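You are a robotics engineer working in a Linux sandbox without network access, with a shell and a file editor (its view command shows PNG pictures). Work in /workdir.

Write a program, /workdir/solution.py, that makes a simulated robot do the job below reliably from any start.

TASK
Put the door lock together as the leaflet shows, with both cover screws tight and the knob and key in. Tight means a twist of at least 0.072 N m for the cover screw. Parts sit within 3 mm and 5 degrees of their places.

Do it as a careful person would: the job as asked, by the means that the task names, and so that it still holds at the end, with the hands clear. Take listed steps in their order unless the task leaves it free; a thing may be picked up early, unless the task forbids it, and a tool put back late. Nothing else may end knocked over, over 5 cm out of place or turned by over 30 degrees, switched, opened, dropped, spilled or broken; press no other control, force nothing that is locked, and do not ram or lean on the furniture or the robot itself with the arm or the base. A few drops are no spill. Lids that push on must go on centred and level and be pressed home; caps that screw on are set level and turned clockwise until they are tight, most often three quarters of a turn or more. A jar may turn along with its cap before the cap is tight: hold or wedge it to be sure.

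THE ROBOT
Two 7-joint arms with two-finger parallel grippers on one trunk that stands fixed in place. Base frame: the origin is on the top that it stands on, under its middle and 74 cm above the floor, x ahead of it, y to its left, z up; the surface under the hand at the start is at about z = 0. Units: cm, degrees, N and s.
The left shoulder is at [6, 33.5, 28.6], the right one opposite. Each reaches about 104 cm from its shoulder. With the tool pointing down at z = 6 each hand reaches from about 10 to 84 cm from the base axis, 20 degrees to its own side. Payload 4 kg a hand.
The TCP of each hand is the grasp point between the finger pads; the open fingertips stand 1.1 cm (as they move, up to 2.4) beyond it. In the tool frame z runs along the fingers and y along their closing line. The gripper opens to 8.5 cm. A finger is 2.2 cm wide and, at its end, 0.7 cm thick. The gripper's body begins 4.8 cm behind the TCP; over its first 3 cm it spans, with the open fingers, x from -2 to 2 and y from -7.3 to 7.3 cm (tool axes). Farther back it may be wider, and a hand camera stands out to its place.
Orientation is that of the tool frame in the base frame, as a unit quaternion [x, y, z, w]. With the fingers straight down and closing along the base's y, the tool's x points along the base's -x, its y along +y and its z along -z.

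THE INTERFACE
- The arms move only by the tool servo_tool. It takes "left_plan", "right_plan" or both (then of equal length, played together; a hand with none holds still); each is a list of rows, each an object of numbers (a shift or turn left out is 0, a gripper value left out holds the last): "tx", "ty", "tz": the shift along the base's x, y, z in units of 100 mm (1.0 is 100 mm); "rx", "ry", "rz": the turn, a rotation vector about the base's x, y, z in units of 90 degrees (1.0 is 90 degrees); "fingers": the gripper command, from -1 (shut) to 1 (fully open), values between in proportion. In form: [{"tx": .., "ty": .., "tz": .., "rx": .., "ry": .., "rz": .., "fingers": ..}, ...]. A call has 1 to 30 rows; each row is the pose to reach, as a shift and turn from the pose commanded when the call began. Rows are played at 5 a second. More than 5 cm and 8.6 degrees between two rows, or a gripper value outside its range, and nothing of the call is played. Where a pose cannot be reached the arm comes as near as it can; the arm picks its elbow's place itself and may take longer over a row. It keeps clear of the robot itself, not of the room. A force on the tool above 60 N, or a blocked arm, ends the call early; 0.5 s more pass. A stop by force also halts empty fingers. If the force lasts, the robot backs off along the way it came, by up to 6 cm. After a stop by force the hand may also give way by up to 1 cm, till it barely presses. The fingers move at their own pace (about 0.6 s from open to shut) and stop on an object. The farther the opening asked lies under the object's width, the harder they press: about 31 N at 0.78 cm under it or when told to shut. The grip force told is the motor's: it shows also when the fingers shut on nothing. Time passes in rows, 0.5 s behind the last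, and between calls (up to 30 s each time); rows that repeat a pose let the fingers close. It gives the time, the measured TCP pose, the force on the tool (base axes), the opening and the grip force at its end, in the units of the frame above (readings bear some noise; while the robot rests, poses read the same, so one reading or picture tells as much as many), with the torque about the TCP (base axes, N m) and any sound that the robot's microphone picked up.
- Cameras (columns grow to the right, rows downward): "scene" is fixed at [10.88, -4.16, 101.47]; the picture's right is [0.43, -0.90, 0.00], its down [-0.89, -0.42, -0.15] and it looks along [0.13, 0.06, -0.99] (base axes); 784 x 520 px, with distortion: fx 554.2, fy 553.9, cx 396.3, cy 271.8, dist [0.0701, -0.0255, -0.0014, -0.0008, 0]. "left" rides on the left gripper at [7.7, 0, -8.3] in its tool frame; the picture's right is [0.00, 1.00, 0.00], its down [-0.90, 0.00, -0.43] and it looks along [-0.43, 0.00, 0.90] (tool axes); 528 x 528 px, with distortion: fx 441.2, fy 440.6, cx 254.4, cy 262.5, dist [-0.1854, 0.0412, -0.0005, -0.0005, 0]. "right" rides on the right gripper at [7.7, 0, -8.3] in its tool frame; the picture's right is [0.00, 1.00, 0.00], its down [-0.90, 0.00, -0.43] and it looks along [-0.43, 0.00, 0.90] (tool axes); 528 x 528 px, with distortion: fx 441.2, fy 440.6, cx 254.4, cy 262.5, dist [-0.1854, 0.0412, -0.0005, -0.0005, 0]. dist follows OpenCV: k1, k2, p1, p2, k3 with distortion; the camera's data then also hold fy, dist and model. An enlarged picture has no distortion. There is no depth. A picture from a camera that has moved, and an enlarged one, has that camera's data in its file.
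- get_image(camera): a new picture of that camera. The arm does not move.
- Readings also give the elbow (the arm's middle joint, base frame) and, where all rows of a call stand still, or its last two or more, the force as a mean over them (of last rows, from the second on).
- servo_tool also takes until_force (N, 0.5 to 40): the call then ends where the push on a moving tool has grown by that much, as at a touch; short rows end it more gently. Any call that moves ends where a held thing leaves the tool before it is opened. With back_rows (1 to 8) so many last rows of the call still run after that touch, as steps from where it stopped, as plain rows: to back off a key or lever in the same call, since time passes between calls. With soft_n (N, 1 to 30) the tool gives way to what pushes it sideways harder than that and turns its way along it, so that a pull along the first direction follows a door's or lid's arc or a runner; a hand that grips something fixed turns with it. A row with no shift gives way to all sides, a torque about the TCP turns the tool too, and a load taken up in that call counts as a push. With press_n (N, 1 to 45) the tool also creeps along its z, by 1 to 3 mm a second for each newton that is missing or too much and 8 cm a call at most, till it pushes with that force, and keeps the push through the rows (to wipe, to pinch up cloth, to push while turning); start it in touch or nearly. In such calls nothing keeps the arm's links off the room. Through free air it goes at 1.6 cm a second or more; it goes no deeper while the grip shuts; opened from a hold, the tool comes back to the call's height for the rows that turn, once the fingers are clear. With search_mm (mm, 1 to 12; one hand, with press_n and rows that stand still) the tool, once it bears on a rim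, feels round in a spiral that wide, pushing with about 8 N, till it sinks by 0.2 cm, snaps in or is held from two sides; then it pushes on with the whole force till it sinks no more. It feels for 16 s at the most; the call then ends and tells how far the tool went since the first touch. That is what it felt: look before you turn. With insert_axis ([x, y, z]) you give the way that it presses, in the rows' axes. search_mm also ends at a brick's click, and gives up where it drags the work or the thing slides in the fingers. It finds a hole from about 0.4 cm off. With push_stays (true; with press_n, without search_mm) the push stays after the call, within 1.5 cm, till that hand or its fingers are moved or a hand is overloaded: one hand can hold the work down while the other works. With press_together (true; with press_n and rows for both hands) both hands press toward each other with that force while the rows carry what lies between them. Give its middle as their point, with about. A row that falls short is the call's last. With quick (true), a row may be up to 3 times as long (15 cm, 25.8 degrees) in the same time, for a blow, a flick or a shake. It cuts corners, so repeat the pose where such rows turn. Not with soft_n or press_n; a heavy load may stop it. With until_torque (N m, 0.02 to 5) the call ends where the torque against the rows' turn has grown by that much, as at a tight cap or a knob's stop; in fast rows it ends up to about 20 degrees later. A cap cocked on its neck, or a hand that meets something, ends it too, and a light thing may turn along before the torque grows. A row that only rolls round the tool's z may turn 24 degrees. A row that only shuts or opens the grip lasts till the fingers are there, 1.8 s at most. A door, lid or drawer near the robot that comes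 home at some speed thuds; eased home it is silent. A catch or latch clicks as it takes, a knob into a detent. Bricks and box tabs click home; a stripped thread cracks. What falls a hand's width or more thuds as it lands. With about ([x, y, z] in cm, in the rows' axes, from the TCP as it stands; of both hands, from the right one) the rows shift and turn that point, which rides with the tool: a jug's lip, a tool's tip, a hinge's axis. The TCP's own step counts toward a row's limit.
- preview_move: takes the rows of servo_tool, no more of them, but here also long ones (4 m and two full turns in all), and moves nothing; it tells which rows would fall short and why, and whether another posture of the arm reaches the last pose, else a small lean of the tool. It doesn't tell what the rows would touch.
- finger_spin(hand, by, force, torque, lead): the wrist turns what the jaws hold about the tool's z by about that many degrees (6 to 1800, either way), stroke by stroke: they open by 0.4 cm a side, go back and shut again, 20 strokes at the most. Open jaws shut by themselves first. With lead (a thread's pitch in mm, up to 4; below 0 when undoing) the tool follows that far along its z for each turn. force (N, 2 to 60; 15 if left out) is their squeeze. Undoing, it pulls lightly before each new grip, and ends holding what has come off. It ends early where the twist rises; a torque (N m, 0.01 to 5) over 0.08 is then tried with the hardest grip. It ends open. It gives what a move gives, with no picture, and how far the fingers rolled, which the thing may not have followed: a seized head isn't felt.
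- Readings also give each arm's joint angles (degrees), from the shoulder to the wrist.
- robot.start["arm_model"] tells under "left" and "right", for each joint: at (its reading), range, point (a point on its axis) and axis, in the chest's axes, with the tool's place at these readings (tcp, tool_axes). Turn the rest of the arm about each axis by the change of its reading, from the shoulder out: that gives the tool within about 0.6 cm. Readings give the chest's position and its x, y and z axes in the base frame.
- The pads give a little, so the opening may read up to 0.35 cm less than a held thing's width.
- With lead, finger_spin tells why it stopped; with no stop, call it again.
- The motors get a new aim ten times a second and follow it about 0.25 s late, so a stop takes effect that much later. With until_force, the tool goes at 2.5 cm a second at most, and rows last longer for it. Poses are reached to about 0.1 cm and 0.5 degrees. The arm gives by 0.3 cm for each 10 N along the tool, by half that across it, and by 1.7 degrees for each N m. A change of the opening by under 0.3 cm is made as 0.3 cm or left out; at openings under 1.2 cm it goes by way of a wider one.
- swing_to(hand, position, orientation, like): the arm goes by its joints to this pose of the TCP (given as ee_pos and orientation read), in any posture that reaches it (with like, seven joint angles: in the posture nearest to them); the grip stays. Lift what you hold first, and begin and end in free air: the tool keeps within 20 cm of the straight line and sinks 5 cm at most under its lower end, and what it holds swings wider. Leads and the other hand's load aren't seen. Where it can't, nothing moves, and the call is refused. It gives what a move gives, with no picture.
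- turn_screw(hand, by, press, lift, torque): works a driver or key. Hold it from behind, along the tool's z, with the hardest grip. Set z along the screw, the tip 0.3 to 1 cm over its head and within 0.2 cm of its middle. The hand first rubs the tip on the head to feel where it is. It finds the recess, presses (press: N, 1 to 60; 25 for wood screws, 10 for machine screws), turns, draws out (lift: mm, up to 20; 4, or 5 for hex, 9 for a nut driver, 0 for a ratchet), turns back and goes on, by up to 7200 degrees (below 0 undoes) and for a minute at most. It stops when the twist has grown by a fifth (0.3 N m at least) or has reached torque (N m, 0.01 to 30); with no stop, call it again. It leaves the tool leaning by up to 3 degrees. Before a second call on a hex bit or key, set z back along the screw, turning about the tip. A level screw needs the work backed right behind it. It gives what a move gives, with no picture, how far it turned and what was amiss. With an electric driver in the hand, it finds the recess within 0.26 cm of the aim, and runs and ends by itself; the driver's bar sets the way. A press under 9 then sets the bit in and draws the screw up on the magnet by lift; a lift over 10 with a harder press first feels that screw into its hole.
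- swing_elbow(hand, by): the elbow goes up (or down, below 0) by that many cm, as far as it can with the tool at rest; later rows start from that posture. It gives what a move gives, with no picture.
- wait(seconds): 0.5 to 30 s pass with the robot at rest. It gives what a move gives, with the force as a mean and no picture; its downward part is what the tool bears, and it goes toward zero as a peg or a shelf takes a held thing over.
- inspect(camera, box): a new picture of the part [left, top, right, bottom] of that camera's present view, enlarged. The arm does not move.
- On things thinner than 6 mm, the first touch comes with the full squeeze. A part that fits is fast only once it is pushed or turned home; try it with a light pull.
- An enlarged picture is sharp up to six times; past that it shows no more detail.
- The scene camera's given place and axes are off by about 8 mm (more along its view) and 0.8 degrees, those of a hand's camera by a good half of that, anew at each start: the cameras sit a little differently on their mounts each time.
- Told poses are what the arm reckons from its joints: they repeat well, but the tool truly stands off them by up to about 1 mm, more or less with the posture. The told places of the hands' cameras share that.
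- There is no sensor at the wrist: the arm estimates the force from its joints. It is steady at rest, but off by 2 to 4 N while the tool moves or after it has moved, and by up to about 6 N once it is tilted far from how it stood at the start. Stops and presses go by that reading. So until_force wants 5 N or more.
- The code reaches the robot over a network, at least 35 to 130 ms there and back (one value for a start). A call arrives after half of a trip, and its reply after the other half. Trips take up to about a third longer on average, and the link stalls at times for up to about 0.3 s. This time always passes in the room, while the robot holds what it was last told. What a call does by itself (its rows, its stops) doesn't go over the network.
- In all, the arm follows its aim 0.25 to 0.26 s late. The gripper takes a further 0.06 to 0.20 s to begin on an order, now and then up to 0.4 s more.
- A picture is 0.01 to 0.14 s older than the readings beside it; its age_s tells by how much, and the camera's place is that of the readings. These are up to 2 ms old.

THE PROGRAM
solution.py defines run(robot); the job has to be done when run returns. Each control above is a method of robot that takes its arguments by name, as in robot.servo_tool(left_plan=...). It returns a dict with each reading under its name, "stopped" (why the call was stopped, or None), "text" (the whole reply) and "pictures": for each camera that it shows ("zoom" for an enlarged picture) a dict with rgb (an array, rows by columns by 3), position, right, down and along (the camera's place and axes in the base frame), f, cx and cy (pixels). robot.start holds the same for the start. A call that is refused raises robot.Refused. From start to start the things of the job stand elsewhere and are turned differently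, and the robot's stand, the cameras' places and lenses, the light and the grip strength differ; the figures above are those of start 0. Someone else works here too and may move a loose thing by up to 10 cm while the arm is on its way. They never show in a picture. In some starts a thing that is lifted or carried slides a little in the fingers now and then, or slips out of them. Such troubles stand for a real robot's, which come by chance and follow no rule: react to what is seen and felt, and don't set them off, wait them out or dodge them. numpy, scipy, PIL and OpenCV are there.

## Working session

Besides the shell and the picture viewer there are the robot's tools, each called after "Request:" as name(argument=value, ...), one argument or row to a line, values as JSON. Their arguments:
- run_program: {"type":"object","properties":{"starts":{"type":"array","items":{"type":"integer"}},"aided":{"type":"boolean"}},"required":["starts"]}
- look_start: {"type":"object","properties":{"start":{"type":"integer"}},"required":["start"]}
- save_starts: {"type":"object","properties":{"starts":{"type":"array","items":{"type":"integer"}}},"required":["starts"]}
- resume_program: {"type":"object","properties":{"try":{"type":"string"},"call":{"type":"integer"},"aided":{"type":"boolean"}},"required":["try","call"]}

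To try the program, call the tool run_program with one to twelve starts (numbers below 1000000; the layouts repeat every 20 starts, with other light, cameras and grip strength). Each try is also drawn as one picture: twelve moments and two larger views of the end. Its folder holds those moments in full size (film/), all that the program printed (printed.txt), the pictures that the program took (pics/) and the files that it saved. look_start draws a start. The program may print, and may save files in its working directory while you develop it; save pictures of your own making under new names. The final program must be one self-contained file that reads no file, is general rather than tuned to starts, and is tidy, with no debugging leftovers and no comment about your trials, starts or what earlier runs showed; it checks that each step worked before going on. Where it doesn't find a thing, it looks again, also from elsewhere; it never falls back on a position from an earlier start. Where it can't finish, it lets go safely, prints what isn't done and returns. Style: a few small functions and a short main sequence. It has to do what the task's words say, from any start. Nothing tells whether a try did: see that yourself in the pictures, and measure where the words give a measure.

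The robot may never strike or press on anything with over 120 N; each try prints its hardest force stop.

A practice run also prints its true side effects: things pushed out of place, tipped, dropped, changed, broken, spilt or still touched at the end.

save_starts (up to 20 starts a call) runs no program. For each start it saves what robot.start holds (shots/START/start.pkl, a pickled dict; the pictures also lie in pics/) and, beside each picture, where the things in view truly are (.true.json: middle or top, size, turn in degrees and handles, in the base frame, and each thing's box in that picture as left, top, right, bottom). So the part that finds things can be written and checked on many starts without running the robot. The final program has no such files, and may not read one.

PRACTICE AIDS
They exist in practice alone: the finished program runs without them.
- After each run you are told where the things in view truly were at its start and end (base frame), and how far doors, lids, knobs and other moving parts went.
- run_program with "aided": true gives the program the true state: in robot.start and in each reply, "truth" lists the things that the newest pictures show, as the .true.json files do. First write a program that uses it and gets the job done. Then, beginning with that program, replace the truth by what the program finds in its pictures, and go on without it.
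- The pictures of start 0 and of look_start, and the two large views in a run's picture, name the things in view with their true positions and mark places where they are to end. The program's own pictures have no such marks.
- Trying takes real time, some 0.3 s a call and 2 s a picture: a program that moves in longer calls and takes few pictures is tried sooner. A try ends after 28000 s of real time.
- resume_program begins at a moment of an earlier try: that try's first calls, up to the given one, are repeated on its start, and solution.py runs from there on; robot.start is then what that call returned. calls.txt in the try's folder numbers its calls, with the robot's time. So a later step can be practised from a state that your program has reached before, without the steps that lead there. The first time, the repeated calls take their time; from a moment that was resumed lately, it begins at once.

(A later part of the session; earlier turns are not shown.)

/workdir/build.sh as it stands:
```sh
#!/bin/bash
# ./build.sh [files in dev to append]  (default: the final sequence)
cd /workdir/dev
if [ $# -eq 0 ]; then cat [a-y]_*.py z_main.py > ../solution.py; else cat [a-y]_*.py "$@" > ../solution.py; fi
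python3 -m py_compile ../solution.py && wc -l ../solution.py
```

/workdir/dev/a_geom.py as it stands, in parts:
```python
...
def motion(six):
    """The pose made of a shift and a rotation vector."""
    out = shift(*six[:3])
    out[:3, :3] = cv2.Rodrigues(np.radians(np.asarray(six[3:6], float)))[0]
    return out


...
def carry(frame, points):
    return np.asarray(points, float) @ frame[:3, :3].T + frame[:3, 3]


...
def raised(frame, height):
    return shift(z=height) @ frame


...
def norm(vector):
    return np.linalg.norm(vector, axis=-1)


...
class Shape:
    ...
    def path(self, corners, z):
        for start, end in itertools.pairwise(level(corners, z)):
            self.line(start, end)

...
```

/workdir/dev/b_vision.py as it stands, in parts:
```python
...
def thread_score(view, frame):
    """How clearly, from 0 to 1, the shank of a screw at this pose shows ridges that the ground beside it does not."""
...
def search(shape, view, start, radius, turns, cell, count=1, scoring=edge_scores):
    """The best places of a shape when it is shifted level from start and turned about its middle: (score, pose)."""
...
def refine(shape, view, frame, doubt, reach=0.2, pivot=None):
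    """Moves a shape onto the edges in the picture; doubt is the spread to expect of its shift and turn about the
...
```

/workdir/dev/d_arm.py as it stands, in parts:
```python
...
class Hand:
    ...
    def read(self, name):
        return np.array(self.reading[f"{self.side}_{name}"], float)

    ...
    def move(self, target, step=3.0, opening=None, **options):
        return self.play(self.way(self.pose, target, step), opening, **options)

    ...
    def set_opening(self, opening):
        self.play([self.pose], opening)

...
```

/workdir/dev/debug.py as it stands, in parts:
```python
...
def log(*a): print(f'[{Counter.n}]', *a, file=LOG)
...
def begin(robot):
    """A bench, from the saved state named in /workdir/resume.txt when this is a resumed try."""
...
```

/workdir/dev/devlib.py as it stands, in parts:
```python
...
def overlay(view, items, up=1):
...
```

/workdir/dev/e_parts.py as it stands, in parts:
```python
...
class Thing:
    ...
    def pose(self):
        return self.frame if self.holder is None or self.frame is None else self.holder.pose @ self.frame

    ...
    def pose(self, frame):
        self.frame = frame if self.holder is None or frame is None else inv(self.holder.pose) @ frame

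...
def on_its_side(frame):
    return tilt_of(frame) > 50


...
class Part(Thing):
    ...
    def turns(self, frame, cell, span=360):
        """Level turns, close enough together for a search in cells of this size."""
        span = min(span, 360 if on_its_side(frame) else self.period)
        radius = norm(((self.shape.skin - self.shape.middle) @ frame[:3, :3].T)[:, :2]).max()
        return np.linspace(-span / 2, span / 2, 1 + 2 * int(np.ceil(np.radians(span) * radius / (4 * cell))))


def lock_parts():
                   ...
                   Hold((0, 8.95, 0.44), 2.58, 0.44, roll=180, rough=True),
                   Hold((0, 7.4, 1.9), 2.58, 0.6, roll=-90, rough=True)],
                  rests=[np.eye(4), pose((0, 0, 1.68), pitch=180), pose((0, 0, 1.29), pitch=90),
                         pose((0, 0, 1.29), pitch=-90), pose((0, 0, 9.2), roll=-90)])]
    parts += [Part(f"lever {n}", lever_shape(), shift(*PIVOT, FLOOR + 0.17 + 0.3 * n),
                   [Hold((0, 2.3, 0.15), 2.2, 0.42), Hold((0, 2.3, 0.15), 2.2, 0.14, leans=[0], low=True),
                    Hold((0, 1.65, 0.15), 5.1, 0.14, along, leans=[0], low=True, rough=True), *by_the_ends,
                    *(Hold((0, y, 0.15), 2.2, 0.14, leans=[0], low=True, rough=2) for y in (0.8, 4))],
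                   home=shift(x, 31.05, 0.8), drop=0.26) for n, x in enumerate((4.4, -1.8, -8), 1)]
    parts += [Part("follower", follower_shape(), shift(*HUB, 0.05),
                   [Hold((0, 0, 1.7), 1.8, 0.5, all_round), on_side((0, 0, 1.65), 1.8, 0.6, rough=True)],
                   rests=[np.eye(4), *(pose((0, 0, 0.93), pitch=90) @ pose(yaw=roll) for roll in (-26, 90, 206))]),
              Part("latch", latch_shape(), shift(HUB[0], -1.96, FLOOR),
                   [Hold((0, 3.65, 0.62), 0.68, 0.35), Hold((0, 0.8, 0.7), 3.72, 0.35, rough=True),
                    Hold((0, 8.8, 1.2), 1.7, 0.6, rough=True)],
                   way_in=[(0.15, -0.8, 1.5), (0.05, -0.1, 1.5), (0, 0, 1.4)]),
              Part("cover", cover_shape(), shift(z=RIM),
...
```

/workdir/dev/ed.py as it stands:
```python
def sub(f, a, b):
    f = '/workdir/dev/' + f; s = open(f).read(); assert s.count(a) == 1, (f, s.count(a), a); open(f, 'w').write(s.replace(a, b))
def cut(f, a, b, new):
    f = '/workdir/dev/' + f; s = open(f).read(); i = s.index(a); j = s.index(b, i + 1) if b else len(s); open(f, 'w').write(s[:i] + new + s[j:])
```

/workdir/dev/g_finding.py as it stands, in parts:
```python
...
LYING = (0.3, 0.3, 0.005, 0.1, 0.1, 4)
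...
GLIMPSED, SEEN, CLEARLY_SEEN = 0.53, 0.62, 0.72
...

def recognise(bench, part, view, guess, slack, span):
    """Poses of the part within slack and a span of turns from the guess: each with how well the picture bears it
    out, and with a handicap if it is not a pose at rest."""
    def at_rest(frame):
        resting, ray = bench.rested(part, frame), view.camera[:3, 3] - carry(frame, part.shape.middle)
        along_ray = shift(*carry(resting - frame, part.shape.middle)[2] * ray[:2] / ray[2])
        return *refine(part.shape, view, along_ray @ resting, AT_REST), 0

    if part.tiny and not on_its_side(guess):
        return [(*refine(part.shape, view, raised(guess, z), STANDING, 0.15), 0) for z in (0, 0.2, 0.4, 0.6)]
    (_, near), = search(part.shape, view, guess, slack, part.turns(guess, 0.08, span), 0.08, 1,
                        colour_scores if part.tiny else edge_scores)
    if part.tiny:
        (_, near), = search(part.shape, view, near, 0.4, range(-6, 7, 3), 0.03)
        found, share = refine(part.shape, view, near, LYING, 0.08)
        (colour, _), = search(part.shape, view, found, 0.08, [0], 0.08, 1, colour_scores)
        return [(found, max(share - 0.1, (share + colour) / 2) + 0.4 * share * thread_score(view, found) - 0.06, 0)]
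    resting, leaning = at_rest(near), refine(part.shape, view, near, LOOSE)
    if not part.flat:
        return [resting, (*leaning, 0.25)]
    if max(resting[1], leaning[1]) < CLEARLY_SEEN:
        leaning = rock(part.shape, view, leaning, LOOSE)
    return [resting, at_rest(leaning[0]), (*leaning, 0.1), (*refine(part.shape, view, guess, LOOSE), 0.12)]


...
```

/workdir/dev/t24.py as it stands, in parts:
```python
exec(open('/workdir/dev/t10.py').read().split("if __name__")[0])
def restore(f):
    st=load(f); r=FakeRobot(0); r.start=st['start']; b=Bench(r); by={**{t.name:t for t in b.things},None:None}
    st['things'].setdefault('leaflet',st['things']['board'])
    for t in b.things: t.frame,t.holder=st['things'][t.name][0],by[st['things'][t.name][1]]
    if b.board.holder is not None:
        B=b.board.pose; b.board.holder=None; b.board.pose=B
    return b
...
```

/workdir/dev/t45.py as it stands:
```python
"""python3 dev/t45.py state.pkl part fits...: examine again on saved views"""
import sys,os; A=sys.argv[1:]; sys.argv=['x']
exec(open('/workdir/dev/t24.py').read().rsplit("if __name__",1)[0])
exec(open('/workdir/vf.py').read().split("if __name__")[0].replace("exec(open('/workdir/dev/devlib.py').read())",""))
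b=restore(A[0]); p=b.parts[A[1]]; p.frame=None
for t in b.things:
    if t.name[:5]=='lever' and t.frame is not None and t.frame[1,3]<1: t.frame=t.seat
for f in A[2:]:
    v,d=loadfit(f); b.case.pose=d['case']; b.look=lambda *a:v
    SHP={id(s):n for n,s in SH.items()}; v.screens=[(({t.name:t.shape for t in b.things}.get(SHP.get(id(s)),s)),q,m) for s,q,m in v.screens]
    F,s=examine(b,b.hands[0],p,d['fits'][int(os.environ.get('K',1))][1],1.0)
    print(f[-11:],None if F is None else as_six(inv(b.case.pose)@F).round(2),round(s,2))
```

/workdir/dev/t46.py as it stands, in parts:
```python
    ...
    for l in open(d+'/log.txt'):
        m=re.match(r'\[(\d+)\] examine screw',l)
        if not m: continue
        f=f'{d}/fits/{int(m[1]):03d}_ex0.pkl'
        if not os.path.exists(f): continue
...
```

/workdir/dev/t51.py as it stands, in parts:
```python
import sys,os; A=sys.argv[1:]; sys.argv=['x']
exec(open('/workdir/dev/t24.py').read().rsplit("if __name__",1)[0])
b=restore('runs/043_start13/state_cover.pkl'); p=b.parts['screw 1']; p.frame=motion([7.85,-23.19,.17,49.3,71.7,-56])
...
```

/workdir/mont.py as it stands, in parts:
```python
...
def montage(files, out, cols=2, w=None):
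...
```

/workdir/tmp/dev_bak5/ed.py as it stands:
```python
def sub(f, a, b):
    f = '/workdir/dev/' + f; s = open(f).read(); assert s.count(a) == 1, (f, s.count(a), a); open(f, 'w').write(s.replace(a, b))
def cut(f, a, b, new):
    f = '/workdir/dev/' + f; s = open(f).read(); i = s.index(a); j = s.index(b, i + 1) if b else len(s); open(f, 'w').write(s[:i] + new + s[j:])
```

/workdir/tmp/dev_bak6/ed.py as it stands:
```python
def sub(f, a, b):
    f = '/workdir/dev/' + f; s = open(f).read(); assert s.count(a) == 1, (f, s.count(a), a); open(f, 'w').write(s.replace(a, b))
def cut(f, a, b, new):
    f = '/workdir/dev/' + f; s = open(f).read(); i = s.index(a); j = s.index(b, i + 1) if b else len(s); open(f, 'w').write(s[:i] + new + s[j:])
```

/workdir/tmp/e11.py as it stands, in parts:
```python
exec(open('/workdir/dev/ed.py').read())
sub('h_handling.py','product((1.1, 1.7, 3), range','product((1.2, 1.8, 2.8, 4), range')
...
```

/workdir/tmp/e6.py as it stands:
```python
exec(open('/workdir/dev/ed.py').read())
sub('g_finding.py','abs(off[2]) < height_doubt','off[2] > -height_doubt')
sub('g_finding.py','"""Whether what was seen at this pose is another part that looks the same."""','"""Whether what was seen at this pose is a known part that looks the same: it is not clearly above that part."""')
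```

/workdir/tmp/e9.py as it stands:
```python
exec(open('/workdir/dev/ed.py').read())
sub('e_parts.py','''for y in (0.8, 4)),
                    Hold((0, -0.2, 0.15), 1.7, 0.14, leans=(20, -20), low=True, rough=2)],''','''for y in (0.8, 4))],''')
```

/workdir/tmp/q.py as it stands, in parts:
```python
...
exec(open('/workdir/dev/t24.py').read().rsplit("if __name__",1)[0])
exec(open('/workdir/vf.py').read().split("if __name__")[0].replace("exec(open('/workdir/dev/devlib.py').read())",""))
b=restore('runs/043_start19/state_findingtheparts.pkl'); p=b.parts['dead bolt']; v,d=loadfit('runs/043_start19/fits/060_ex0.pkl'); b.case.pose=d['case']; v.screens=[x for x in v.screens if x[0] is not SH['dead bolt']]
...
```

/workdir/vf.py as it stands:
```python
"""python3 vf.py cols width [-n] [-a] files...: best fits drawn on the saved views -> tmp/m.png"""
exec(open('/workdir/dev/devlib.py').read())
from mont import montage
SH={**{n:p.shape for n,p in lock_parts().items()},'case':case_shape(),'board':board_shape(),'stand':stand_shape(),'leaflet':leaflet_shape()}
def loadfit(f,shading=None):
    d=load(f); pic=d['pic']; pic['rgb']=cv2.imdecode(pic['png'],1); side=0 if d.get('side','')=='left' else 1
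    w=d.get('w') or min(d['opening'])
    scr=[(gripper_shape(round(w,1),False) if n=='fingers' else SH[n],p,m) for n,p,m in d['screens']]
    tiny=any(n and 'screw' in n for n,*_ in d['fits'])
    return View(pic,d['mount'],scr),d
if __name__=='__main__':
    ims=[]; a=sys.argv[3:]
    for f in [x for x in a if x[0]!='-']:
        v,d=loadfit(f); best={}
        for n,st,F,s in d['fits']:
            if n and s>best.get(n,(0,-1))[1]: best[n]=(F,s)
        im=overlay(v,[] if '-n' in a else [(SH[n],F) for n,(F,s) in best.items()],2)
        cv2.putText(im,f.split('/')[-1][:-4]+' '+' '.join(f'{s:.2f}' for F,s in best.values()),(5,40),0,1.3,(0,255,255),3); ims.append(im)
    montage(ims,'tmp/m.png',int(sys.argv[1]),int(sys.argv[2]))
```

```bash
cd /workdir; grep -v -E " reg |STOP" runs/044_start13/log.txt | cut -c1-130 | head -24; tail -1 runs/044_start13/log.txt; tail -2 runs/044_start13/calls.txt; awk '/===== deadbolt/{f=1} /===== follower/{f=0} f' runs/043_start13/log.txt | grep -E "examine|measure|DROP|====" | cut -c1-140
```

```text
[461] examine screw 1 r 0.73 7.83 -23.21 0.17 | 49.5 71.7 -56.2 1.02
[461] PLAN screw 1 7.83 -23.21 0.17 | 49.5 71.7 -56.2 -> [ 1. 14.] left hold 8 [ 10.7 -20.    3.1   5.5]
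[468] examine screw 1 l 0.68 7.69 -23.14 0.17 | 49.3 71.8 -56.0 0.95
[470] examine screw 1 l 0.64 7.66 -23.17 0.17 | 48.9 71.9 -55.5 0.91
[472] creep 1.94 True left [-0.05  0.06  0.11] F [-1.3  0.   2.6]
[473] shut 0.4 31.3
[473] pick True w [0.4, 2.24]
[477] creep 1.62 False left [-0.03  0.03  0.3 ] F [-1.3 -3.4 -1.9]
[479] PLAN screw 1 0.93 14.04 0.22 | 0.1 82.6 -0.1 -> [0.  4.5] right hold 0 [ 0.1 42.7  2.5  1.9]
[487] examine screw 1 r 0.77 -0.00 14.91 0.22 | 7.9 82.3 -8.9 1.08
[489] examine screw 1 r 0.72 0.01 14.90 0.22 | 7.9 82.3 -8.9 1.03
[491] creep 1.96 True left [-0.03  0.02  0.22] F [-1.9 -3.3  4.4]
[492] shut 0.88 34.9
[492] pick True w [2.0, 0.88]
[494] travel r [27.5  4.3  8.5] err 0.28 0.3 [104  52  35  96  10  58  58] drift 35
[496] measure 0.56 (7: 0.81) 0.50 hand -0.02 0.04 -0.05 | 0.8 -0.2 -0.4  off -0.08 -0.10 2.83 | 0.8 -0.6 -40.6 w 0.88
[499] measure 0.46 (7: 0.83) 0.47 hand 0.01 0.05 0.02 | 0.1 -0.2 -0.1  off 0.02 0.00 1.53 | 0.2 -0.1 -40.4 w 0.88
[501] creep 0.83 True left [-0.02  0.02  0.  ] F [-3.7 -1.   0.7]
[503] measure 0.41 (7: 0.59) 0.41 hand -0.01 -0.07 -0.03 | -0.3 -0.1 0.2  off -0.09 -0.02 0.73 | -0.6 0.1 -39.8 w 0.88
[507] examine screw 1 r 0.67 (4: 0.94) 0.36 -0.10 4.52 1.34 | 0.3 -0.2 -39.8 0.94
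[507] ===== screw1 t 831.9
[507] ===== screw1 t 831.9
506 832.1 s get_image
507 832.5 s inspect
[231] ===== deadbolt t 359.6
[236] examine lever 1 l 0.99 (4: 0.99) 0.99 4.51 30.97 0.90 | 0.0 -0.0 -0.1 0.99
[238] examine lever 1 l 0.98 (4: 0.98) 0.98 4.52 30.94 0.88 | -0.0 -0.0 -0.1 0.98
[245] measure 0.77 0.95 hand -0.08 -0.01 0.03 | 0.4 1.6 0.5  off -0.16 0.02 3.64 | 0.3 2.1 0.5 w 2.20
[248] measure 0.97 0.97 hand 0.02 0.01 0.02 | -0.2 0.3 0.0  off 0.02 -0.05 2.21 | -0.3 0.2 0.0 w 2.20
[252] measure 0.90 0.90 hand -0.01 0.01 0.03 | 0.0 0.1 -0.0  off -0.02 0.01 0.21 | 0.0 -0.0 -0.0 w 2.20
[256] examine lever 1 l 0.96 (7: 0.96) 0.61 -2.42 0.01 0.89 | -0.0 -0.0 -0.3 0.96
[256] ===== lever1 t 389.0
[264] examine lever 2 r 0.91 (4: 0.92) 0.92 -1.82 31.04 0.89 | 0.0 -0.0 -0.0 0.91
[266] examine lever 2 r 0.94 (4: 0.96) 0.96 -1.81 31.04 0.87 | 0.0 -0.0 -0.1 0.94
[273] measure 0.91 0.91 hand 0.09 0.05 0.05 | -0.0 -0.8 -0.1  off 0.02 -0.01 3.44 | 0.0 -0.8 -0.2 w 2.20
[276] measure 0.90 0.90 hand -0.02 -0.03 0.02 | 0.1 -0.3 -0.1  off 0.02 -0.00 1.87 | -0.2 -0.6 -0.2 w 2.20
[280] measure 0.87 0.87 hand -0.02 0.00 -0.04 | 0.3 -0.3 -0.1  off -0.02 0.02 0.19 | 0.4 -0.0 0.1 w 2.20
[284] examine lever 2 r 0.96 (7: 0.96) 0.95 -2.40 -0.03 1.17 | 0.0 0.0 0.1 0.96
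[284] ===== lever2 t 429.1
[289] examine lever 3 r 0.96 (4: 0.96) 0.82 -7.97 30.98 0.90 | 0.0 -0.0 -0.1 0.96
[291] examine lever 3 r 0.97 (4: 0.98) 0.98 -7.97 30.98 0.90 | 0.0 -0.0 -0.1 0.97
[298] measure 0.90 0.91 hand 0.05 -0.02 -0.01 | -0.1 -1.1 0.1  off 0.09 0.03 3.08 | 0.1 -1.2 -0.1 w 2.20
[301] measure 0.91 0.91 hand 0.01 0.02 0.02 | -0.0 -0.4 0.0  off -0.03 -0.06 1.50 | -0.4 -0.7 0.3 w 2.20
[305] measure 0.82 0.82 hand -0.01 0.02 -0.01 | 0.1 -0.1 -0.2  off -0.06 0.03 0.18 | 0.3 -0.2 -0.2 w 2.20
[309] examine lever 3 r 0.90 (7: 0.90) 0.53 -2.44 -0.01 1.47 | 0.0 0.0 -2.4 0.90
[309] ===== lever3 t 458.4
[314] examine follower r 0.79 (4: 0.80) 0.78 -0.06 23.35 0.06 | 0.1 0.0 -99.9 0.79
[316] examine follower r 0.05 (4: 0.05) 0.03 -0.06 23.35 0.06 | 0.1 0.0 -99.9 NO
[325] examine follower l 0.68 (4: 0.78) 0.78 -4.37 18.50 0.03 | 0.1 -0.0 -88.8 0.77
[332] examine follower r 0.86 (4: 0.86) 0.85 -4.37 18.42 0.07 | 0.1 0.0 -91.2 0.86
[334] examine follower r 0.88 (4: 0.88) 0.86 -4.35 18.42 0.03 | 0.1 -0.0 -88.5 0.88
[339] DROPPED follower 2.37 -2.69 2.22 | -0.1 0.4 -0.2 w 0.0 None
[347] examine follower r 0.42 (4: 0.42) 0.40 2.38 -2.74 0.03 | -0.0 0.0 -0.0 NO
[353] examine follower r 0.36 (4: 0.52) 0.52 2.37 -2.73 -0.02 | -0.0 -0.0 -0.0 NO
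[359] examine follower r 0.47 (4: 0.63) 0.63 2.43 -2.46 0.01 | -4.8 -1.1 -6.7 0.63
[364] examine follower r 0.29 (4: 0.67) 0.57 2.50 -2.77 0.04 | -13.8 -1.0 -3.6 0.67
[366] examine follower r 0.34 (4: 0.88) 0.88 2.39 -2.99 0.27 | -20.0 -0.1 -4.1 0.88
[373] measure 0.86 0.86 hand -0.07 -0.05 0.03 | -0.5 0.2 0.2  off -0.03 -0.03 2.03 | -0.3 0.2 0.3 w 1.80
[376] measure 0.84 0.84 hand 0.02 -0.02 -0.00 | -0.1 0.0 0.1  off -0.05 -0.01 0.63 | -0.4 0.2 0.4 w 1.80
[380] measure 0.90 0.91 hand 0.03 0.02 -0.01 | -0.2 -0.2 0.0  off 0.04 0.04 0.03 | 0.0 -0.1 -0.1 w 1.80
[384] examine follower r 0.87 (4: 0.88) 0.88 2.47 -2.67 0.06 | 0.0 -0.0 -0.2 0.87
```

```bash
cd /workdir; ls runs/043_start13/fits | grep -E "^(284|305|309|383|411|42|43)"; python3 vf.py 3 420 -n runs/043_start13/fits/{284_ex0,305_me0,309_ex0,383_rg0,411_rg0}.pkl
```

```text
284_ex0.pkl
305_me0.pkl
309_ex0.pkl
383_rg0.pkl
411_rg0.pkl
420_ex0.pkl
422_ex0.pkl
428_me0.pkl
431_me0.pkl
433_me0.pkl
436_me0.pkl
439_rg0.pkl
```

View /workdir/tmp/m.png

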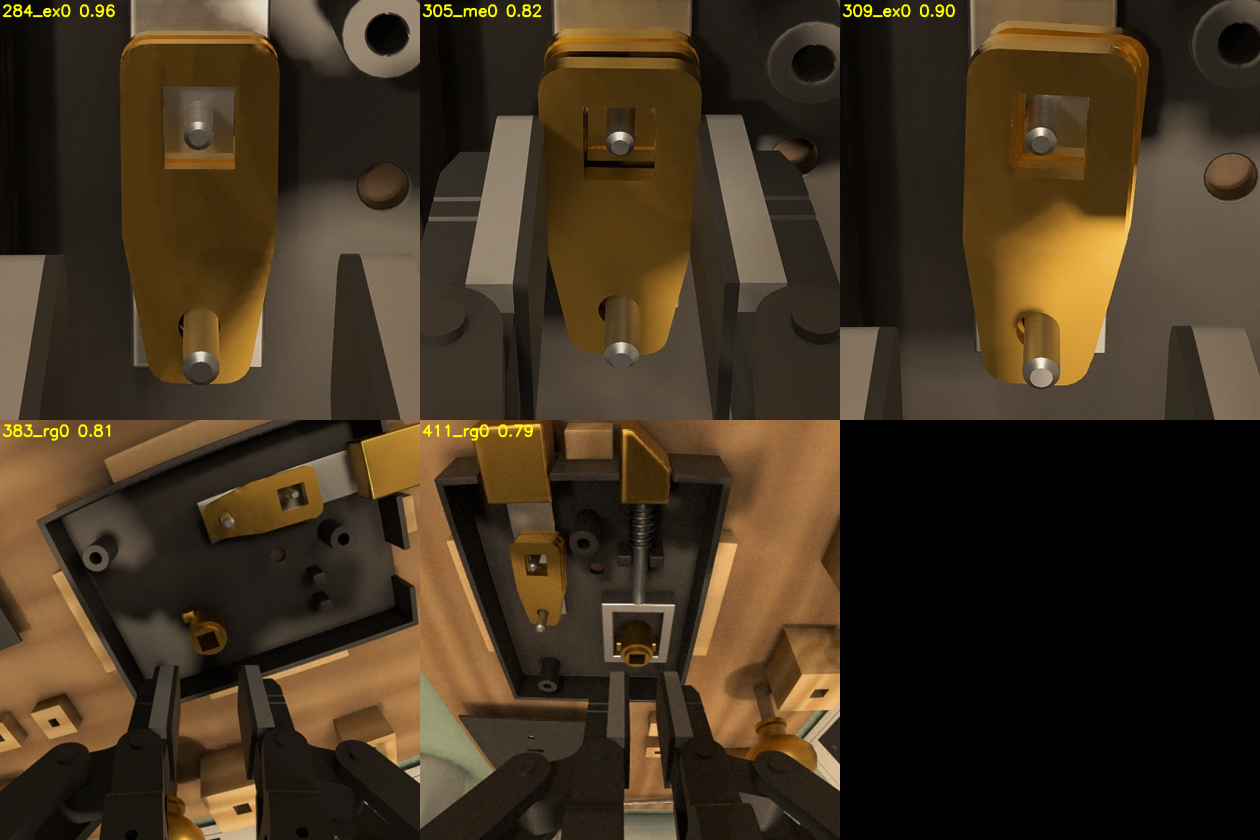

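```bash
cd /workdir; python3 - <<'EOF'
import glob,re,collections,numpy as np
R=collections.defaultdict(list)
for f in sorted(glob.glob('runs/0[2-4]*_*/log.txt')):
    L=open(f).read().split('\n')
    for i,l in enumerate(L):
        m=re.search(r'===== (lever\d)',l)
        if m and 'examine' in L[i-1]:
            y=float(L[i-1].split('|')[1].split()[2]); me=[x for x in L[max(0,i-6):i] if 'measure' in x]
            if me and 'off' in me[-1]:
                off=me[-1].split('off')[1].replace('|','').split()
                R[m[1]].append((f[5:16],y,float(off[5]),float(off[2]),float(off[0])))
for k,v in R.items():
    a=np.array([x[1:] for x in v]); print(k,len(v),np.percentile(abs(a[:,0]),[50,75,90,100]).round(1),[(x[0],x[1],x[2],x[3]) for x in v if abs(x[1])>1.3])
EOF
```

```text
lever1 53 [0.2 0.3 0.3 0.7] []
lever2 50 [0.2 0.4 0.5 2.7] [('037_start1/', 2.7, 0.0, 0.25)]
lever3 48 [0.2 0.3 0.6 2.4] [('043_start13', -2.4, -0.2, 0.18), ('043_start18', 1.6, -0.0, 0.19)]
```

```bash
cd /workdir; sed -n '302,310p' runs/043_start13/calls.txt; awk '/\[301\] measure/{f=1} /===== lever3/{f=0} f' runs/043_start13/log.txt | cut -c1-150; cat > dev/exp16.py <<'EOF'
def run(robot):
    b, done = begin(robot); h = b.hands[1]
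    def tell(tag):
        r = robot.get_image(camera='right')
        print(tag, h.pose[:3, 3].round(2), h.opening, h.read('ft_force'), [(t.get('middle'), t.get('turn', t.get('turned'))) for t in r['truth'] if 'lever' in str(t)])
    print([t for t in robot.start['truth'] if 'lever' in str(t)][:1])
    tell('held'); h.set_opening(2.65); tell('open')
    h.move(raised(h.pose, 5.3), step=1.0); tell('up')
EOF
./build.sh debug.py exp16.py; echo /workdir/runs/043_start13/state_lever2.pkl > resume.txt
```

```text
302 452.9 s servo_tool
303 455.0 s servo_tool
304 455.1 s get_image
305 455.4 s inspect
306 456.6 s servo_tool
307 458.4 s servo_tool
308 458.6 s get_image
309 458.9 s inspect
310 461.7 s servo_tool
[301] measure 0.91 0.91 hand 0.01 0.02 0.02 | -0.0 -0.4 0.0  off -0.03 -0.06 1.50 | -0.4 -0.7 0.3 w 2.20
[303] creep 1.51 True left [-0.04  0.    0.02] F [-1.7 -1.7  3. ]
[304]  reg 0.71 0.72 0.01 -0.00 -0.01 | -0.0 -0.0 0.0
[305] measure 0.82 0.82 hand -0.01 0.02 -0.01 | 0.1 -0.1 -0.2  off -0.06 0.03 0.18 | 0.3 -0.2 -0.2 w 2.20
[308]  reg 0.83 0.84 0.00 -0.01 -0.02 | 0.0 -0.0 -0.0
[309] examine lever 3 r 0.90 (7: 0.90) 0.53 -2.44 -0.01 1.47 | 0.0 0.0 -2.4 0.90
1998 ../solution.py
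```

Request:
resume_program(
  try="043_start13",
  call=305,
  aided=true,
)

```text
start 13: the program ran to its end; ended at 459 s after 5 calls; force stops 0; side effects: none; picture: runs/045_start13/film.png
truly, at the start (base frame, cm): dead bolt middle [14.1, 11.6, 1.3], turned -92.0 degrees; lock lever middle [21.0, 31.2, 2.0], turned -90.0 degrees; lock lever middle [27.2, 31.2, 2.0], turned -90.0 degrees; lock lever middle [33.4, 31.2, 2.0], turned -90.0 degrees; latch follower middle [28.9, 21.9, 2.2], turned 171.0 degrees; spring latch middle [27.8, 37.1, 1.9], turned 179.0 degrees; lock cover middle [23.0, -21.0, 2.9], turned -90.0 degrees; door knob middle [40.9, -10.3, 4.8], turned -47.0 degrees; door key middle [42.7, 2.5, 4.8], turned -90.0 degrees; cover screw middle [36.1, -25.3, 1.3], turned 79.0 degrees; cover screw middle [44.1, -19.2, 1.3], turned -9.0 degrees; electric cross screwdriver middle [41.9, -26.5, 16.9], turned -90.0 degrees; way bar (green end pushed in: it drives in; red: o middle [41.4, -26.5, 11.8], slid to 0.5 (shut -0.5, open 0.5); tool block middle [42.0, -26.5, 4.5], turned -90.0 degrees; lock leaflet middle [59.0, -1.4, 13.3], turned -90.0 degrees; lock work board middle [31.5, -1.5, 2.3], turned -90.0 degrees
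truly, at the end (base frame, cm): dead bolt middle [26.5, 2.6, 2.3], turned -90.0 degrees; lock lever middle [26.6, 0.2, 2.6], turned -93.0 degrees; lock lever middle [26.6, 0.2, 2.3], turned -93.0 degrees; lock lever middle [26.6, 0.2, 2.0], turned -93.0 degrees; latch follower middle [28.9, 21.9, 2.2], turned 171.0 degrees; spring latch middle [27.8, 37.1, 1.9], turned 179.0 degrees; lock cover middle [23.0, -21.0, 2.9], turned -90.0 degrees; door knob middle [40.9, -10.3, 4.8], turned -47.0 degrees; door key middle [42.7, 2.5, 4.8], turned -90.0 degrees; lock case middle [28.9, -1.5, 2.5], turned -90.0 degrees; lock work board middle [31.5, -1.5, 2.3], turned -90.0 degrees; lock leaflet middle [59.0, -1.4, 13.3], turned -90.0 degrees; tool block middle [42.0, -26.5, 4.5], turned -90.0 degrees; electric cross screwdriver middle [41.9, -26.4, 16.9], turned -90.0 degrees; cross screwdriver middle [29.0, -36.5, 2.5], turned 0.0 degrees
truly, parts that move: way bar (green end pushed in: it drives in; red: o slides from -5 (shut) to 5 (open) mm: 5 at the start, 5 to 5 on the way, 5 at the end
[{'name': 'lock lever', 'centre': [26.5, 0.2, 2.7], 'size': [5.1, 2.2, 0.3], 'yaw': -90.0, 'tilt': 0, 'foot_top_z': [2.6, 2.9]}]
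held [26.54  0.77  4.76] 2.2 [-2.3 -1.8  3. ] [(None, None), (None, None), (None, None)]
open [26.53  0.75  4.66] 2.68 [-2.2 -2.7  0.7] [(None, None), (None, None), (None, None)]
up [26.58  0.8  10.01] 2.68 [-1.9 -2.2  0.4] [(None, None), (None, None), (None, None)]
```

```bash
cd /workdir; cat > dev/exp16.py <<'EOF'
def run(robot):
    b, done = begin(robot); h = b.hands[1]
    def tell(tag):
        r = robot.get_image(camera='right')
        print(tag, h.pose[:3, 3].round(2), h.opening, h.read('ft_force'), [(t['centre'], t['yaw']) for t in r['truth'] if 'lever' in t['name']])
    tell('held'); h.set_opening(2.65); tell('open')
    for k in range(3): h.move(raised(h.pose, .3), step=.3); tell('up')
    h.move(raised(h.pose, 4.3), step=1.0); tell('up')
EOF
./build.sh debug.py exp16.py
```

```text
1998 ../solution.py
```

Request:
resume_program(
  try="043_start13",
  call=305,
  aided=true,
)

```text
start 13: the program ran to its end; ended at 463 s after 11 calls; force stops 0; side effects: none; picture: runs/046_start13/film.png
truly, at the start (base frame, cm): dead bolt middle [14.1, 11.6, 1.3], turned -92.0 degrees; lock lever middle [21.0, 31.2, 2.0], turned -90.0 degrees; lock lever middle [27.2, 31.2, 2.0], turned -90.0 degrees; lock lever middle [33.4, 31.2, 2.0], turned -90.0 degrees; latch follower middle [28.9, 21.9, 2.2], turned 171.0 degrees; spring latch middle [27.8, 37.1, 1.9], turned 179.0 degrees; lock cover middle [23.0, -21.0, 2.9], turned -90.0 degrees; door knob middle [40.9, -10.3, 4.8], turned -47.0 degrees; door key middle [42.7, 2.5, 4.8], turned -90.0 degrees; cover screw middle [36.1, -25.3, 1.3], turned 79.0 degrees; cover screw middle [44.1, -19.2, 1.3], turned -9.0 degrees; electric cross screwdriver middle [41.9, -26.5, 16.9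], turned -90.0 degrees; way bar (green end pushed in: it drives in; red: o middle [41.4, -26.5, 11.8], slid to 0.5 (shut -0.5, open 0.5); tool block middle [42.0, -26.5, 4.5], turned -90.0 degrees; lock leaflet middle [59.0, -1.4, 13.3], turned -90.0 degrees; lock work board middle [31.5, -1.5, 2.3], turned -90.0 degrees
truly, at the end (base frame, cm): dead bolt middle [26.5, 2.6, 2.3], turned -90.0 degrees; lock lever middle [26.6, 0.2, 2.6], turned -93.0 degrees; lock lever middle [26.6, 0.2, 2.3], turned -93.0 degrees; lock lever middle [26.6, 0.2, 2.0], turned -93.0 degrees; latch follower middle [28.9, 21.9, 2.2], turned 171.0 degrees; spring latch middle [27.8, 37.1, 1.9], turned 179.0 degrees; lock cover middle [23.0, -21.0, 2.9], turned -90.0 degrees; door knob middle [40.9, -10.3, 4.8], turned -47.0 degrees; door key middle [42.7, 2.5, 4.8], turned -90.0 degrees; lock case middle [28.9, -1.5, 2.5], turned -90.0 degrees; lock work board middle [31.5, -1.5, 2.3], turned -90.0 degrees; lock leaflet middle [59.0, -1.4, 13.3], turned -90.0 degrees; tool block middle [42.0, -26.5, 4.5], turned -90.0 degrees; electric cross screwdriver middle [41.9, -26.4, 16.9], turned -90.0 degrees; cross screwdriver middle [29.0, -36.5, 2.5], turned 0.0 degrees
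truly, parts that move: way bar (green end pushed in: it drives in; red: o slides from -5 (shut) to 5 (open) mm: 5 at the start, 5 to 5 on the way, 5 at the end
held [26.55  0.74  4.76] 2.2 [-2.3 -1.8  3. ] [([26.5, 0.2, 2.7], -90.0), ([26.5, 0.2, 2.2], -90.0), ([26.5, 0.2, 1.9], -90.0)]
open [26.53  0.74  4.68] 2.68 [-2.2 -2.7  0.7] [([26.6, 0.2, 2.6], -93.0), ([26.6, 0.2, 2.3], -93.0), ([26.6, 0.2, 2.0], -93.0)]
up [26.56  0.76  5.05] 2.68 [-3.1 -1.3  0.2] [([26.6, 0.2, 2.6], -93.0), ([26.6, 0.2, 2.3], -93.0), ([26.6, 0.2, 2.0], -93.0)]
up [26.54  0.75  5.26] 2.68 [-4.9 -0.9  0.1] [([26.6, 0.2, 2.6], -93.0), ([26.6, 0.2, 2.3], -93.0), ([26.6, 0.2, 2.0], -93.0)]
up [26.55  0.73  5.57] 2.68 [-4.2 -0.7 -0.8] [([26.6, 0.2, 2.6], -93.0), ([26.6, 0.2, 2.3], -93.0), ([26.6, 0.2, 2.0], -93.0)]
up [26.56  0.81  9.87] 2.68 [-2.6 -1.2 -0.7] [([26.6, 0.2, 2.6], -93.0), ([26.6, 0.2, 2.3], -93.0), ([26.6, 0.2, 2.0], -93.0)]
```

```bash
cd /workdir; python3 - <<'EOF'
exec(open('/workdir/dev/ed.py').read())
sub('e_parts.py','drop=0.26)','drop=0.4)')
EOF
awk '/===== cover/{f=1} /===== screw2/{f=0} f' runs/043_start14/log.txt | grep -v -E " reg |STOP|measure" | cut -c1-135 | head -64
```

```text
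[266] ===== cover t 384.2
[266] PLAN screw 1 19.32 10.91 -0.84 | -68.7 60.7 78.1 -> [11.7 22.3] left hold 2 [187.1  24.    2.8   5.2]
[274] examine screw 1 l 0.71 0.00 19.36 10.65 -0.84 | -67.9 61.2 77.1 0.61
[276] examine screw 1 l 0.49 0.45 19.36 10.65 -0.84 | -67.9 61.2 77.1 NO
[276] pick False w [2.79, 3.0]
[285] examine screw 1 r 0.26 0.26 -1.41 1.93 2.73 | -0.0 82.7 -0.0 NO
[286] examine screw 1 r 0.16 0.23 2.42 -0.72 2.73 | 25.9 79.7 -29.4 NO
[297] examine screw 1 l 0.75 19.42 10.79 -0.83 | -69.3 60.2 78.7 0.73
[297] PLAN screw 1 19.42 10.79 -0.83 | -69.3 60.2 78.7 -> [11.7 22.3] left hold 2 [368.  -24.    2.7   7.2]
[301] examine screw 1 l 0.65 0.34 19.34 10.67 -0.83 | -67.3 61.6 76.5 0.60
[303] examine screw 1 l 0.42 0.48 19.34 10.67 -0.83 | -67.3 61.6 76.5 NO
[303] pick False w [2.79, 3.0]
[319] examine screw 1 l 0.81 19.44 10.80 -0.83 | -69.1 60.4 78.5 0.76
[319] PLAN screw 1 19.44 10.80 -0.83 | -69.1 60.4 78.5 -> [ 1.3 13.3] right hold 2 [187.7  33.    2.8   7.2]
[326] examine screw 1 r 0.00 0.37 19.44 10.80 -0.83 | -69.1 60.4 78.5 NO
[326] pick False w [2.79, 2.67]
[335] examine screw 1 l 0.23 0.23 -1.36 2.06 2.73 | 0.1 82.7 -0.0 NO
[336] examine screw 1 l 0.80 19.43 10.81 -0.83 | -69.1 60.4 78.5 0.75
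[336] PLAN screw 1 19.43 10.81 -0.83 | -69.1 60.4 78.5 -> [11.7 22.3] left hold 2 [187.8  33.    2.8   8. ]
[340] examine screw 1 l 0.56 0.00 19.43 10.81 -0.83 | -69.1 60.4 78.5 NO
[340] pick False w [2.79, 2.67]
[349] examine screw 1 r 0.65 0.65 19.50 10.63 -0.83 | -66.9 61.9 76.0 0.66
[350] examine screw 1 r 0.29 0.29 -1.43 2.20 2.73 | 8.7 82.4 -9.8 NO
[354] examine screw 1 r 0.40 0.46 19.50 10.63 -0.83 | -66.9 61.9 76.0 NO
[359] examine screw 1 r 0.24 0.35 19.50 10.63 -0.83 | -66.9 61.9 76.0 NO
[364] examine screw 1 r 0.85 19.41 10.72 -0.83 | -68.8 60.6 78.1 0.75
[364] PLAN screw 1 19.41 10.72 -0.83 | -68.8 60.6 78.1 -> [11.7 22.3] left hold 2 [367.2 -24.    2.7   9.9]
[372] examine screw 1 l 0.60 0.31 19.37 10.68 -0.83 | -67.1 61.8 76.2 0.58
[374] examine screw 1 l 0.61 0.63 19.45 10.67 -0.83 | -66.7 62.1 75.7 0.58
[376] creep 2.07 False left [-0.04 -0.08  0.24] F [ 1.3 -1.4  0.6]
[377] shut 2.25 38.1
[377] pick True w [2.25, 8.52]
[380] creep 1.78 False left [-0.01 -0.03  0.22] F [ 0.3 -0.6  0.5]
[382] PLAN screw 1 11.71 22.22 0.18 | -93.3 38.8 106.0 -> [0.  4.5] right hold 0 [134.9  49.7   2.5   1.7]
[390] examine screw 1 r 0.80 11.62 22.33 0.18 | -95.3 36.5 108.3 0.85
[392] examine screw 1 r 0.74 11.57 22.25 0.18 | -95.2 36.6 108.2 0.81
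[394] creep 1.99 True left [0.03 0.02 0.15] F [-0.2  1.3  4.1]
[395] shut 0.87 38.6
[395] pick True w [3.93, 0.87]
[404] creep 0.82 True left [-0.01  0.01  0.  ] F [2.2 0.2 0.7]
[410] examine screw 1 r 0.46 (4: 0.74) 0.28 -0.03 4.37 1.31 | -2.1 3.7 139.9 0.74
[410] ===== screw1 t 799.6
[410] PLAN screw 2 18.08 2.46 0.16 | 80.9 51.1 -92.0 -> [ 2.7 14.7] left hold 1 [89.2  0.   2.8  3.6]
[418] examine screw 2 l 0.88 18.17 2.48 0.16 | 80.4 51.5 -91.4 0.90
[420] examine screw 2 l 0.86 18.15 2.54 0.16 | 80.5 51.5 -91.4 0.87
[422] creep 1.94 True left [ 0.02 -0.    0.19] F [-0.5  2.3  3.2]
[423] shut 0.87 39.5
[423] pick True w [0.87, 1.35]
[425] travel l [35.3 -3.2  5. ] err 0.36 0.1 [ 47  41  -6 102   7  37  53] drift 6
[426] creep 1.51 False left [0.03 0.   0.26] F [ 0.   0.1 -1.4]
[428] PLAN screw 2 2.77 14.73 0.17 | 93.5 38.7 -106.2 -> [-3.  -5.8] left hold 0 [-135.    42.7    2.5    1.9]
[433] examine screw 2 l 0.44 0.73 2.04 15.10 0.17 | 79.3 52.6 -90.0 0.81
[433] pick False w [2.49, 1.35]
[433] PLAN screw 2 2.04 15.10 0.17 | 79.3 52.6 -90.0 -> [11.7 22.3] left hold 2 [177.2   0.    3.8   3.6]
[438] examine screw 2 l 0.72 2.02 15.08 0.17 | 78.6 53.1 -89.3 0.80
[440] examine screw 2 l 0.57 0.58 2.01 15.10 0.17 | 79.5 52.4 -90.3 0.69
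[442] creep 1.88 True left [-0.04 -0.02  0.12] F [-2.   1.3  2.6]
[443] shut 2.25 38.2
[443] pick True w [2.25, 1.35]
[445] travel l [44.9  6.6  5. ] err 0.29 0.3 [ 15  45 -30 100  31  43  54] drift 31
[446] creep 1.51 False left [-0.01  0.01  0.28] F [-1.   0.8  0.7]
[448] PLAN screw 2 11.73 22.28 0.18 | -93.3 38.8 106.0 -> [-3.  -5.8] right hold 0 [134.8  49.7   2.5   1.6]
[456] examine screw 2 r 0.82 11.39 22.37 0.18 | -94.0 38.0 106.8 0.86
[458] examine screw 2 r 0.79 11.40 22.36 0.18 | -93.9 38.1 106.8 0.84
```

```bash
cd /workdir; ./build.sh; K=0 python3 dev/t45.py runs/043_start14/state_cover.pkl "screw 1" runs/043_start14/fits/{274,276,301,303,326,340,354,359,372,374}_ex0.pkl;  python3 vf.py 3 400 runs/043_start14/fits/{276,303,326,340,354,359}_ex0.pkl
```

```text
1914 ../solution.py
274_ex0.pkl None 0.0
276_ex0.pkl None 0.0
301_ex0.pkl [ 19.34  10.67  -0.83 -67.28  61.62  76.47] 0.81
303_ex0.pkl None 0.0
326_ex0.pkl None 0.0
340_ex0.pkl None 0.0
354_ex0.pkl None 0.0
359_ex0.pkl None 0.0
372_ex0.pkl [ 19.32  10.67  -0.83 -67.32  61.64  76.45] 0.84
374_ex0.pkl [ 19.45  10.67  -0.83 -66.54  62.17  75.56] 0.77
```

View /workdir/tmp/m.png

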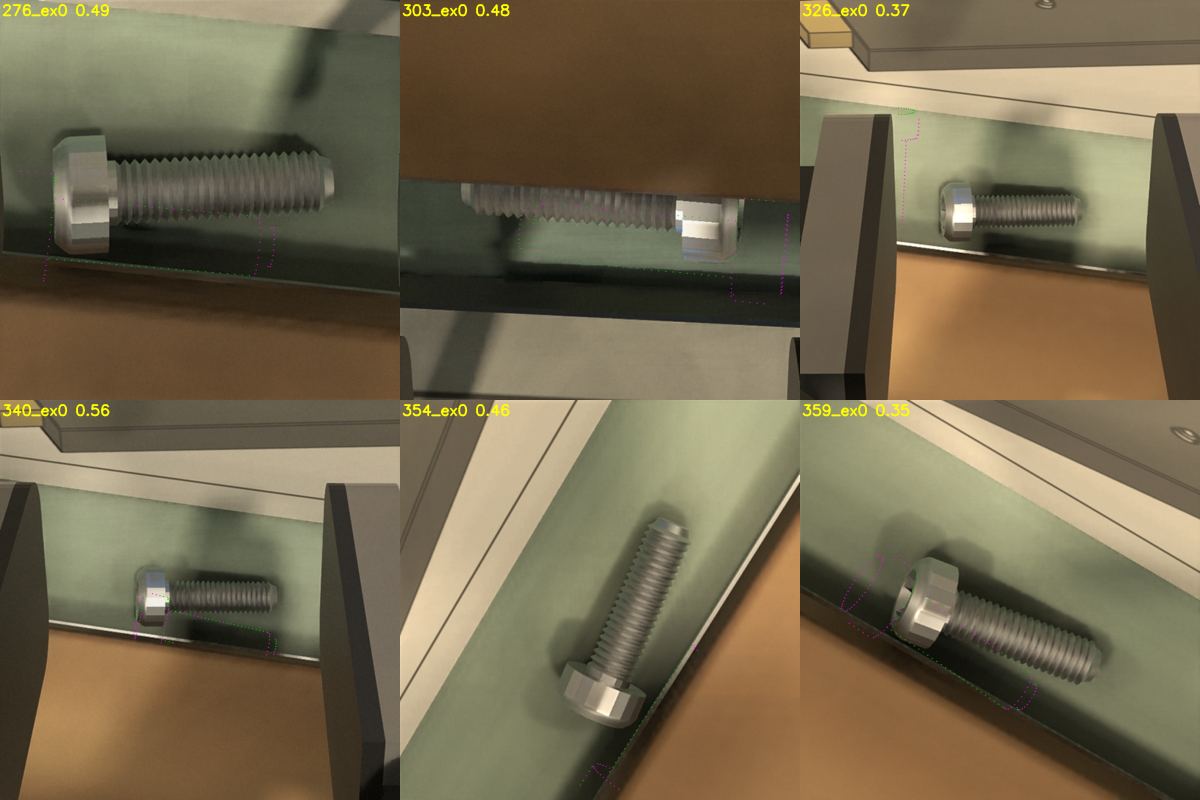

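```bash
cd /workdir; python3 - <<'EOF'
exec(open('/workdir/dev/ed.py').read())
cut('g_finding.py','''    (_, near), = search(part.shape, view, guess, slack, part.turns(guess, 0.08, span), 0.08, 1,''','''    resting, leaning = at_rest(near)''','''    turns = part.turns(guess, 0.08, span)
    if part.tiny:
        return [(*fit_lying_screw(part.shape, view, near), 0) for scoring in (colour_scores, edge_scores)
                for _, near in search(part.shape, view, guess, slack, turns, 0.08, 2, scoring)]
    (_, near), = search(part.shape, view, guess, slack, turns, 0.08)
''')
sub('g_finding.py','''def recognise(''','''def fit_lying_screw(shape, view, guess):
    """The pose of a screw that lies about there, and how well its outline, colour and thread bear it out."""
    (_, near), = search(shape, view, guess, 0.4, range(-6, 7, 3), 0.03)
    found, share = refine(shape, view, near, LYING, 0.08)
    (colour, _), = search(shape, view, found, 0.08, [0], 0.08, 1, colour_scores)
    return found, max(share - 0.1, (share + colour) / 2) + 0.4 * share * thread_score(view, found) - 0.06


def recognise(''')
EOF
./build.sh; sed -n '/^def search/,/^def refine/p' dev/b_vision.py; cat > dev/t55.py <<'EOF'
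"""re-run recognise on saved screw views: sheet of those whose verdict or pose changed"""
import sys,os,glob,re; A=sys.argv[1:]; sys.argv=['x']
exec(open('/workdir/dev/t24.py').read().rsplit("if __name__",1)[0])
exec(open('/workdir/vf.py').read().split("if __name__")[0].replace("exec(open('/workdir/dev/devlib.py').read())",""))
b=restore('runs/043_start14/state_cover.pkl'); p=b.parts['screw 1']; ims=[]; n=0; t0=time.time()
for d in sorted(sum([glob.glob(a) for a in A[1:]],[])):
    for l in open(d+'/log.txt'):
        m=re.match(r'\[(\d+)\] examine screw',l)
        f=m and f'{d}/fits/{int(m[1]):03d}_ex0.pkl'
        if not f or not os.path.exists(f): continue
        v,dd=loadfit(f); v.screens=[x for x in v.screens if x[0] not in (SH['screw 1'],SH['screw 2'])]
        nums=list(map(float,l.replace('|','').split()[-7:-1])); G=dd['case']@motion(nums)
        if not on_its_side(G): continue
        n+=1; fits=recognise(b,p,v,G,.8,16)
        if max(s for _,s,_ in fits)<CLEARLY_SEEN: fits+=[(F,s-.05,0) for F,s,_ in recognise(b,p,v,G,1.3,360)]
        F,s,_=max(fits,key=lambda x:x[1]); no=l.split()[-1]=='NO'
        moved=norm(carry(F-G,[(0,0,0),(0,0,2.2)])).max()
        if (no and s>.58) or (not no and (s<.62 or moved>.12)):
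            im=overlay(v,[(p.shape,F)],2); cv2.putText(im,f'{d[5:8]}/{d[14:]}/{m[1]} {l.split()[-1]}>{s:.2f} {moved:.2f}',(5,60),0,2,(0,255,255),5); ims.append(im)
print(n,len(ims),time.time()-t0); montage(ims[:48],f'tmp/m{A[0]}.png',8,160)
EOF
(python3 dev/t55.py 1 'runs/043_start1[1346]' & python3 dev/t55.py 2 'runs/043_start1[789]' 'runs/043_start6' 'runs/037_*'; wait)
```

```text
1920 ../solution.py
def search(shape, view, start, radius, turns, cell, count=1, scoring=edge_scores):
    """The best places of a shape when it is shifted level from start and turned about its middle: (score, pose)."""
    middle, cells = carry(start, shape.middle), int(np.ceil(radius / cell))
    frames = [pose(middle, turn) @ shift(*-middle) @ start for turn in turns]
    scores, found, gap = scoring(shape, view, frames, cells, cell), [], round(1 / cell)
    for _ in range(count):
        k, i, j = np.unravel_index(scores.argmax(), scores.shape)
        found.append((scores[k, i, j], shift(cell * (i - cells), cell * (j - cells)) @ frames[k]))
        scores[:, max(0, i - gap):i + gap + 1, max(0, j - gap):j + gap + 1] = -1
    return found


def refine(shape, view, frame, doubt, reach=0.2, pivot=None):
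101 12 50.33419632911682
205 17 102.1375846862793
```

```bash
cd /workdir; python3 -c "
import cv2,numpy as np
cv2.imwrite('tmp/m.png',np.vstack([cv2.imread('tmp/m1.png'),cv2.imread('tmp/m2.png')]))"
```

```text
(no output)
```

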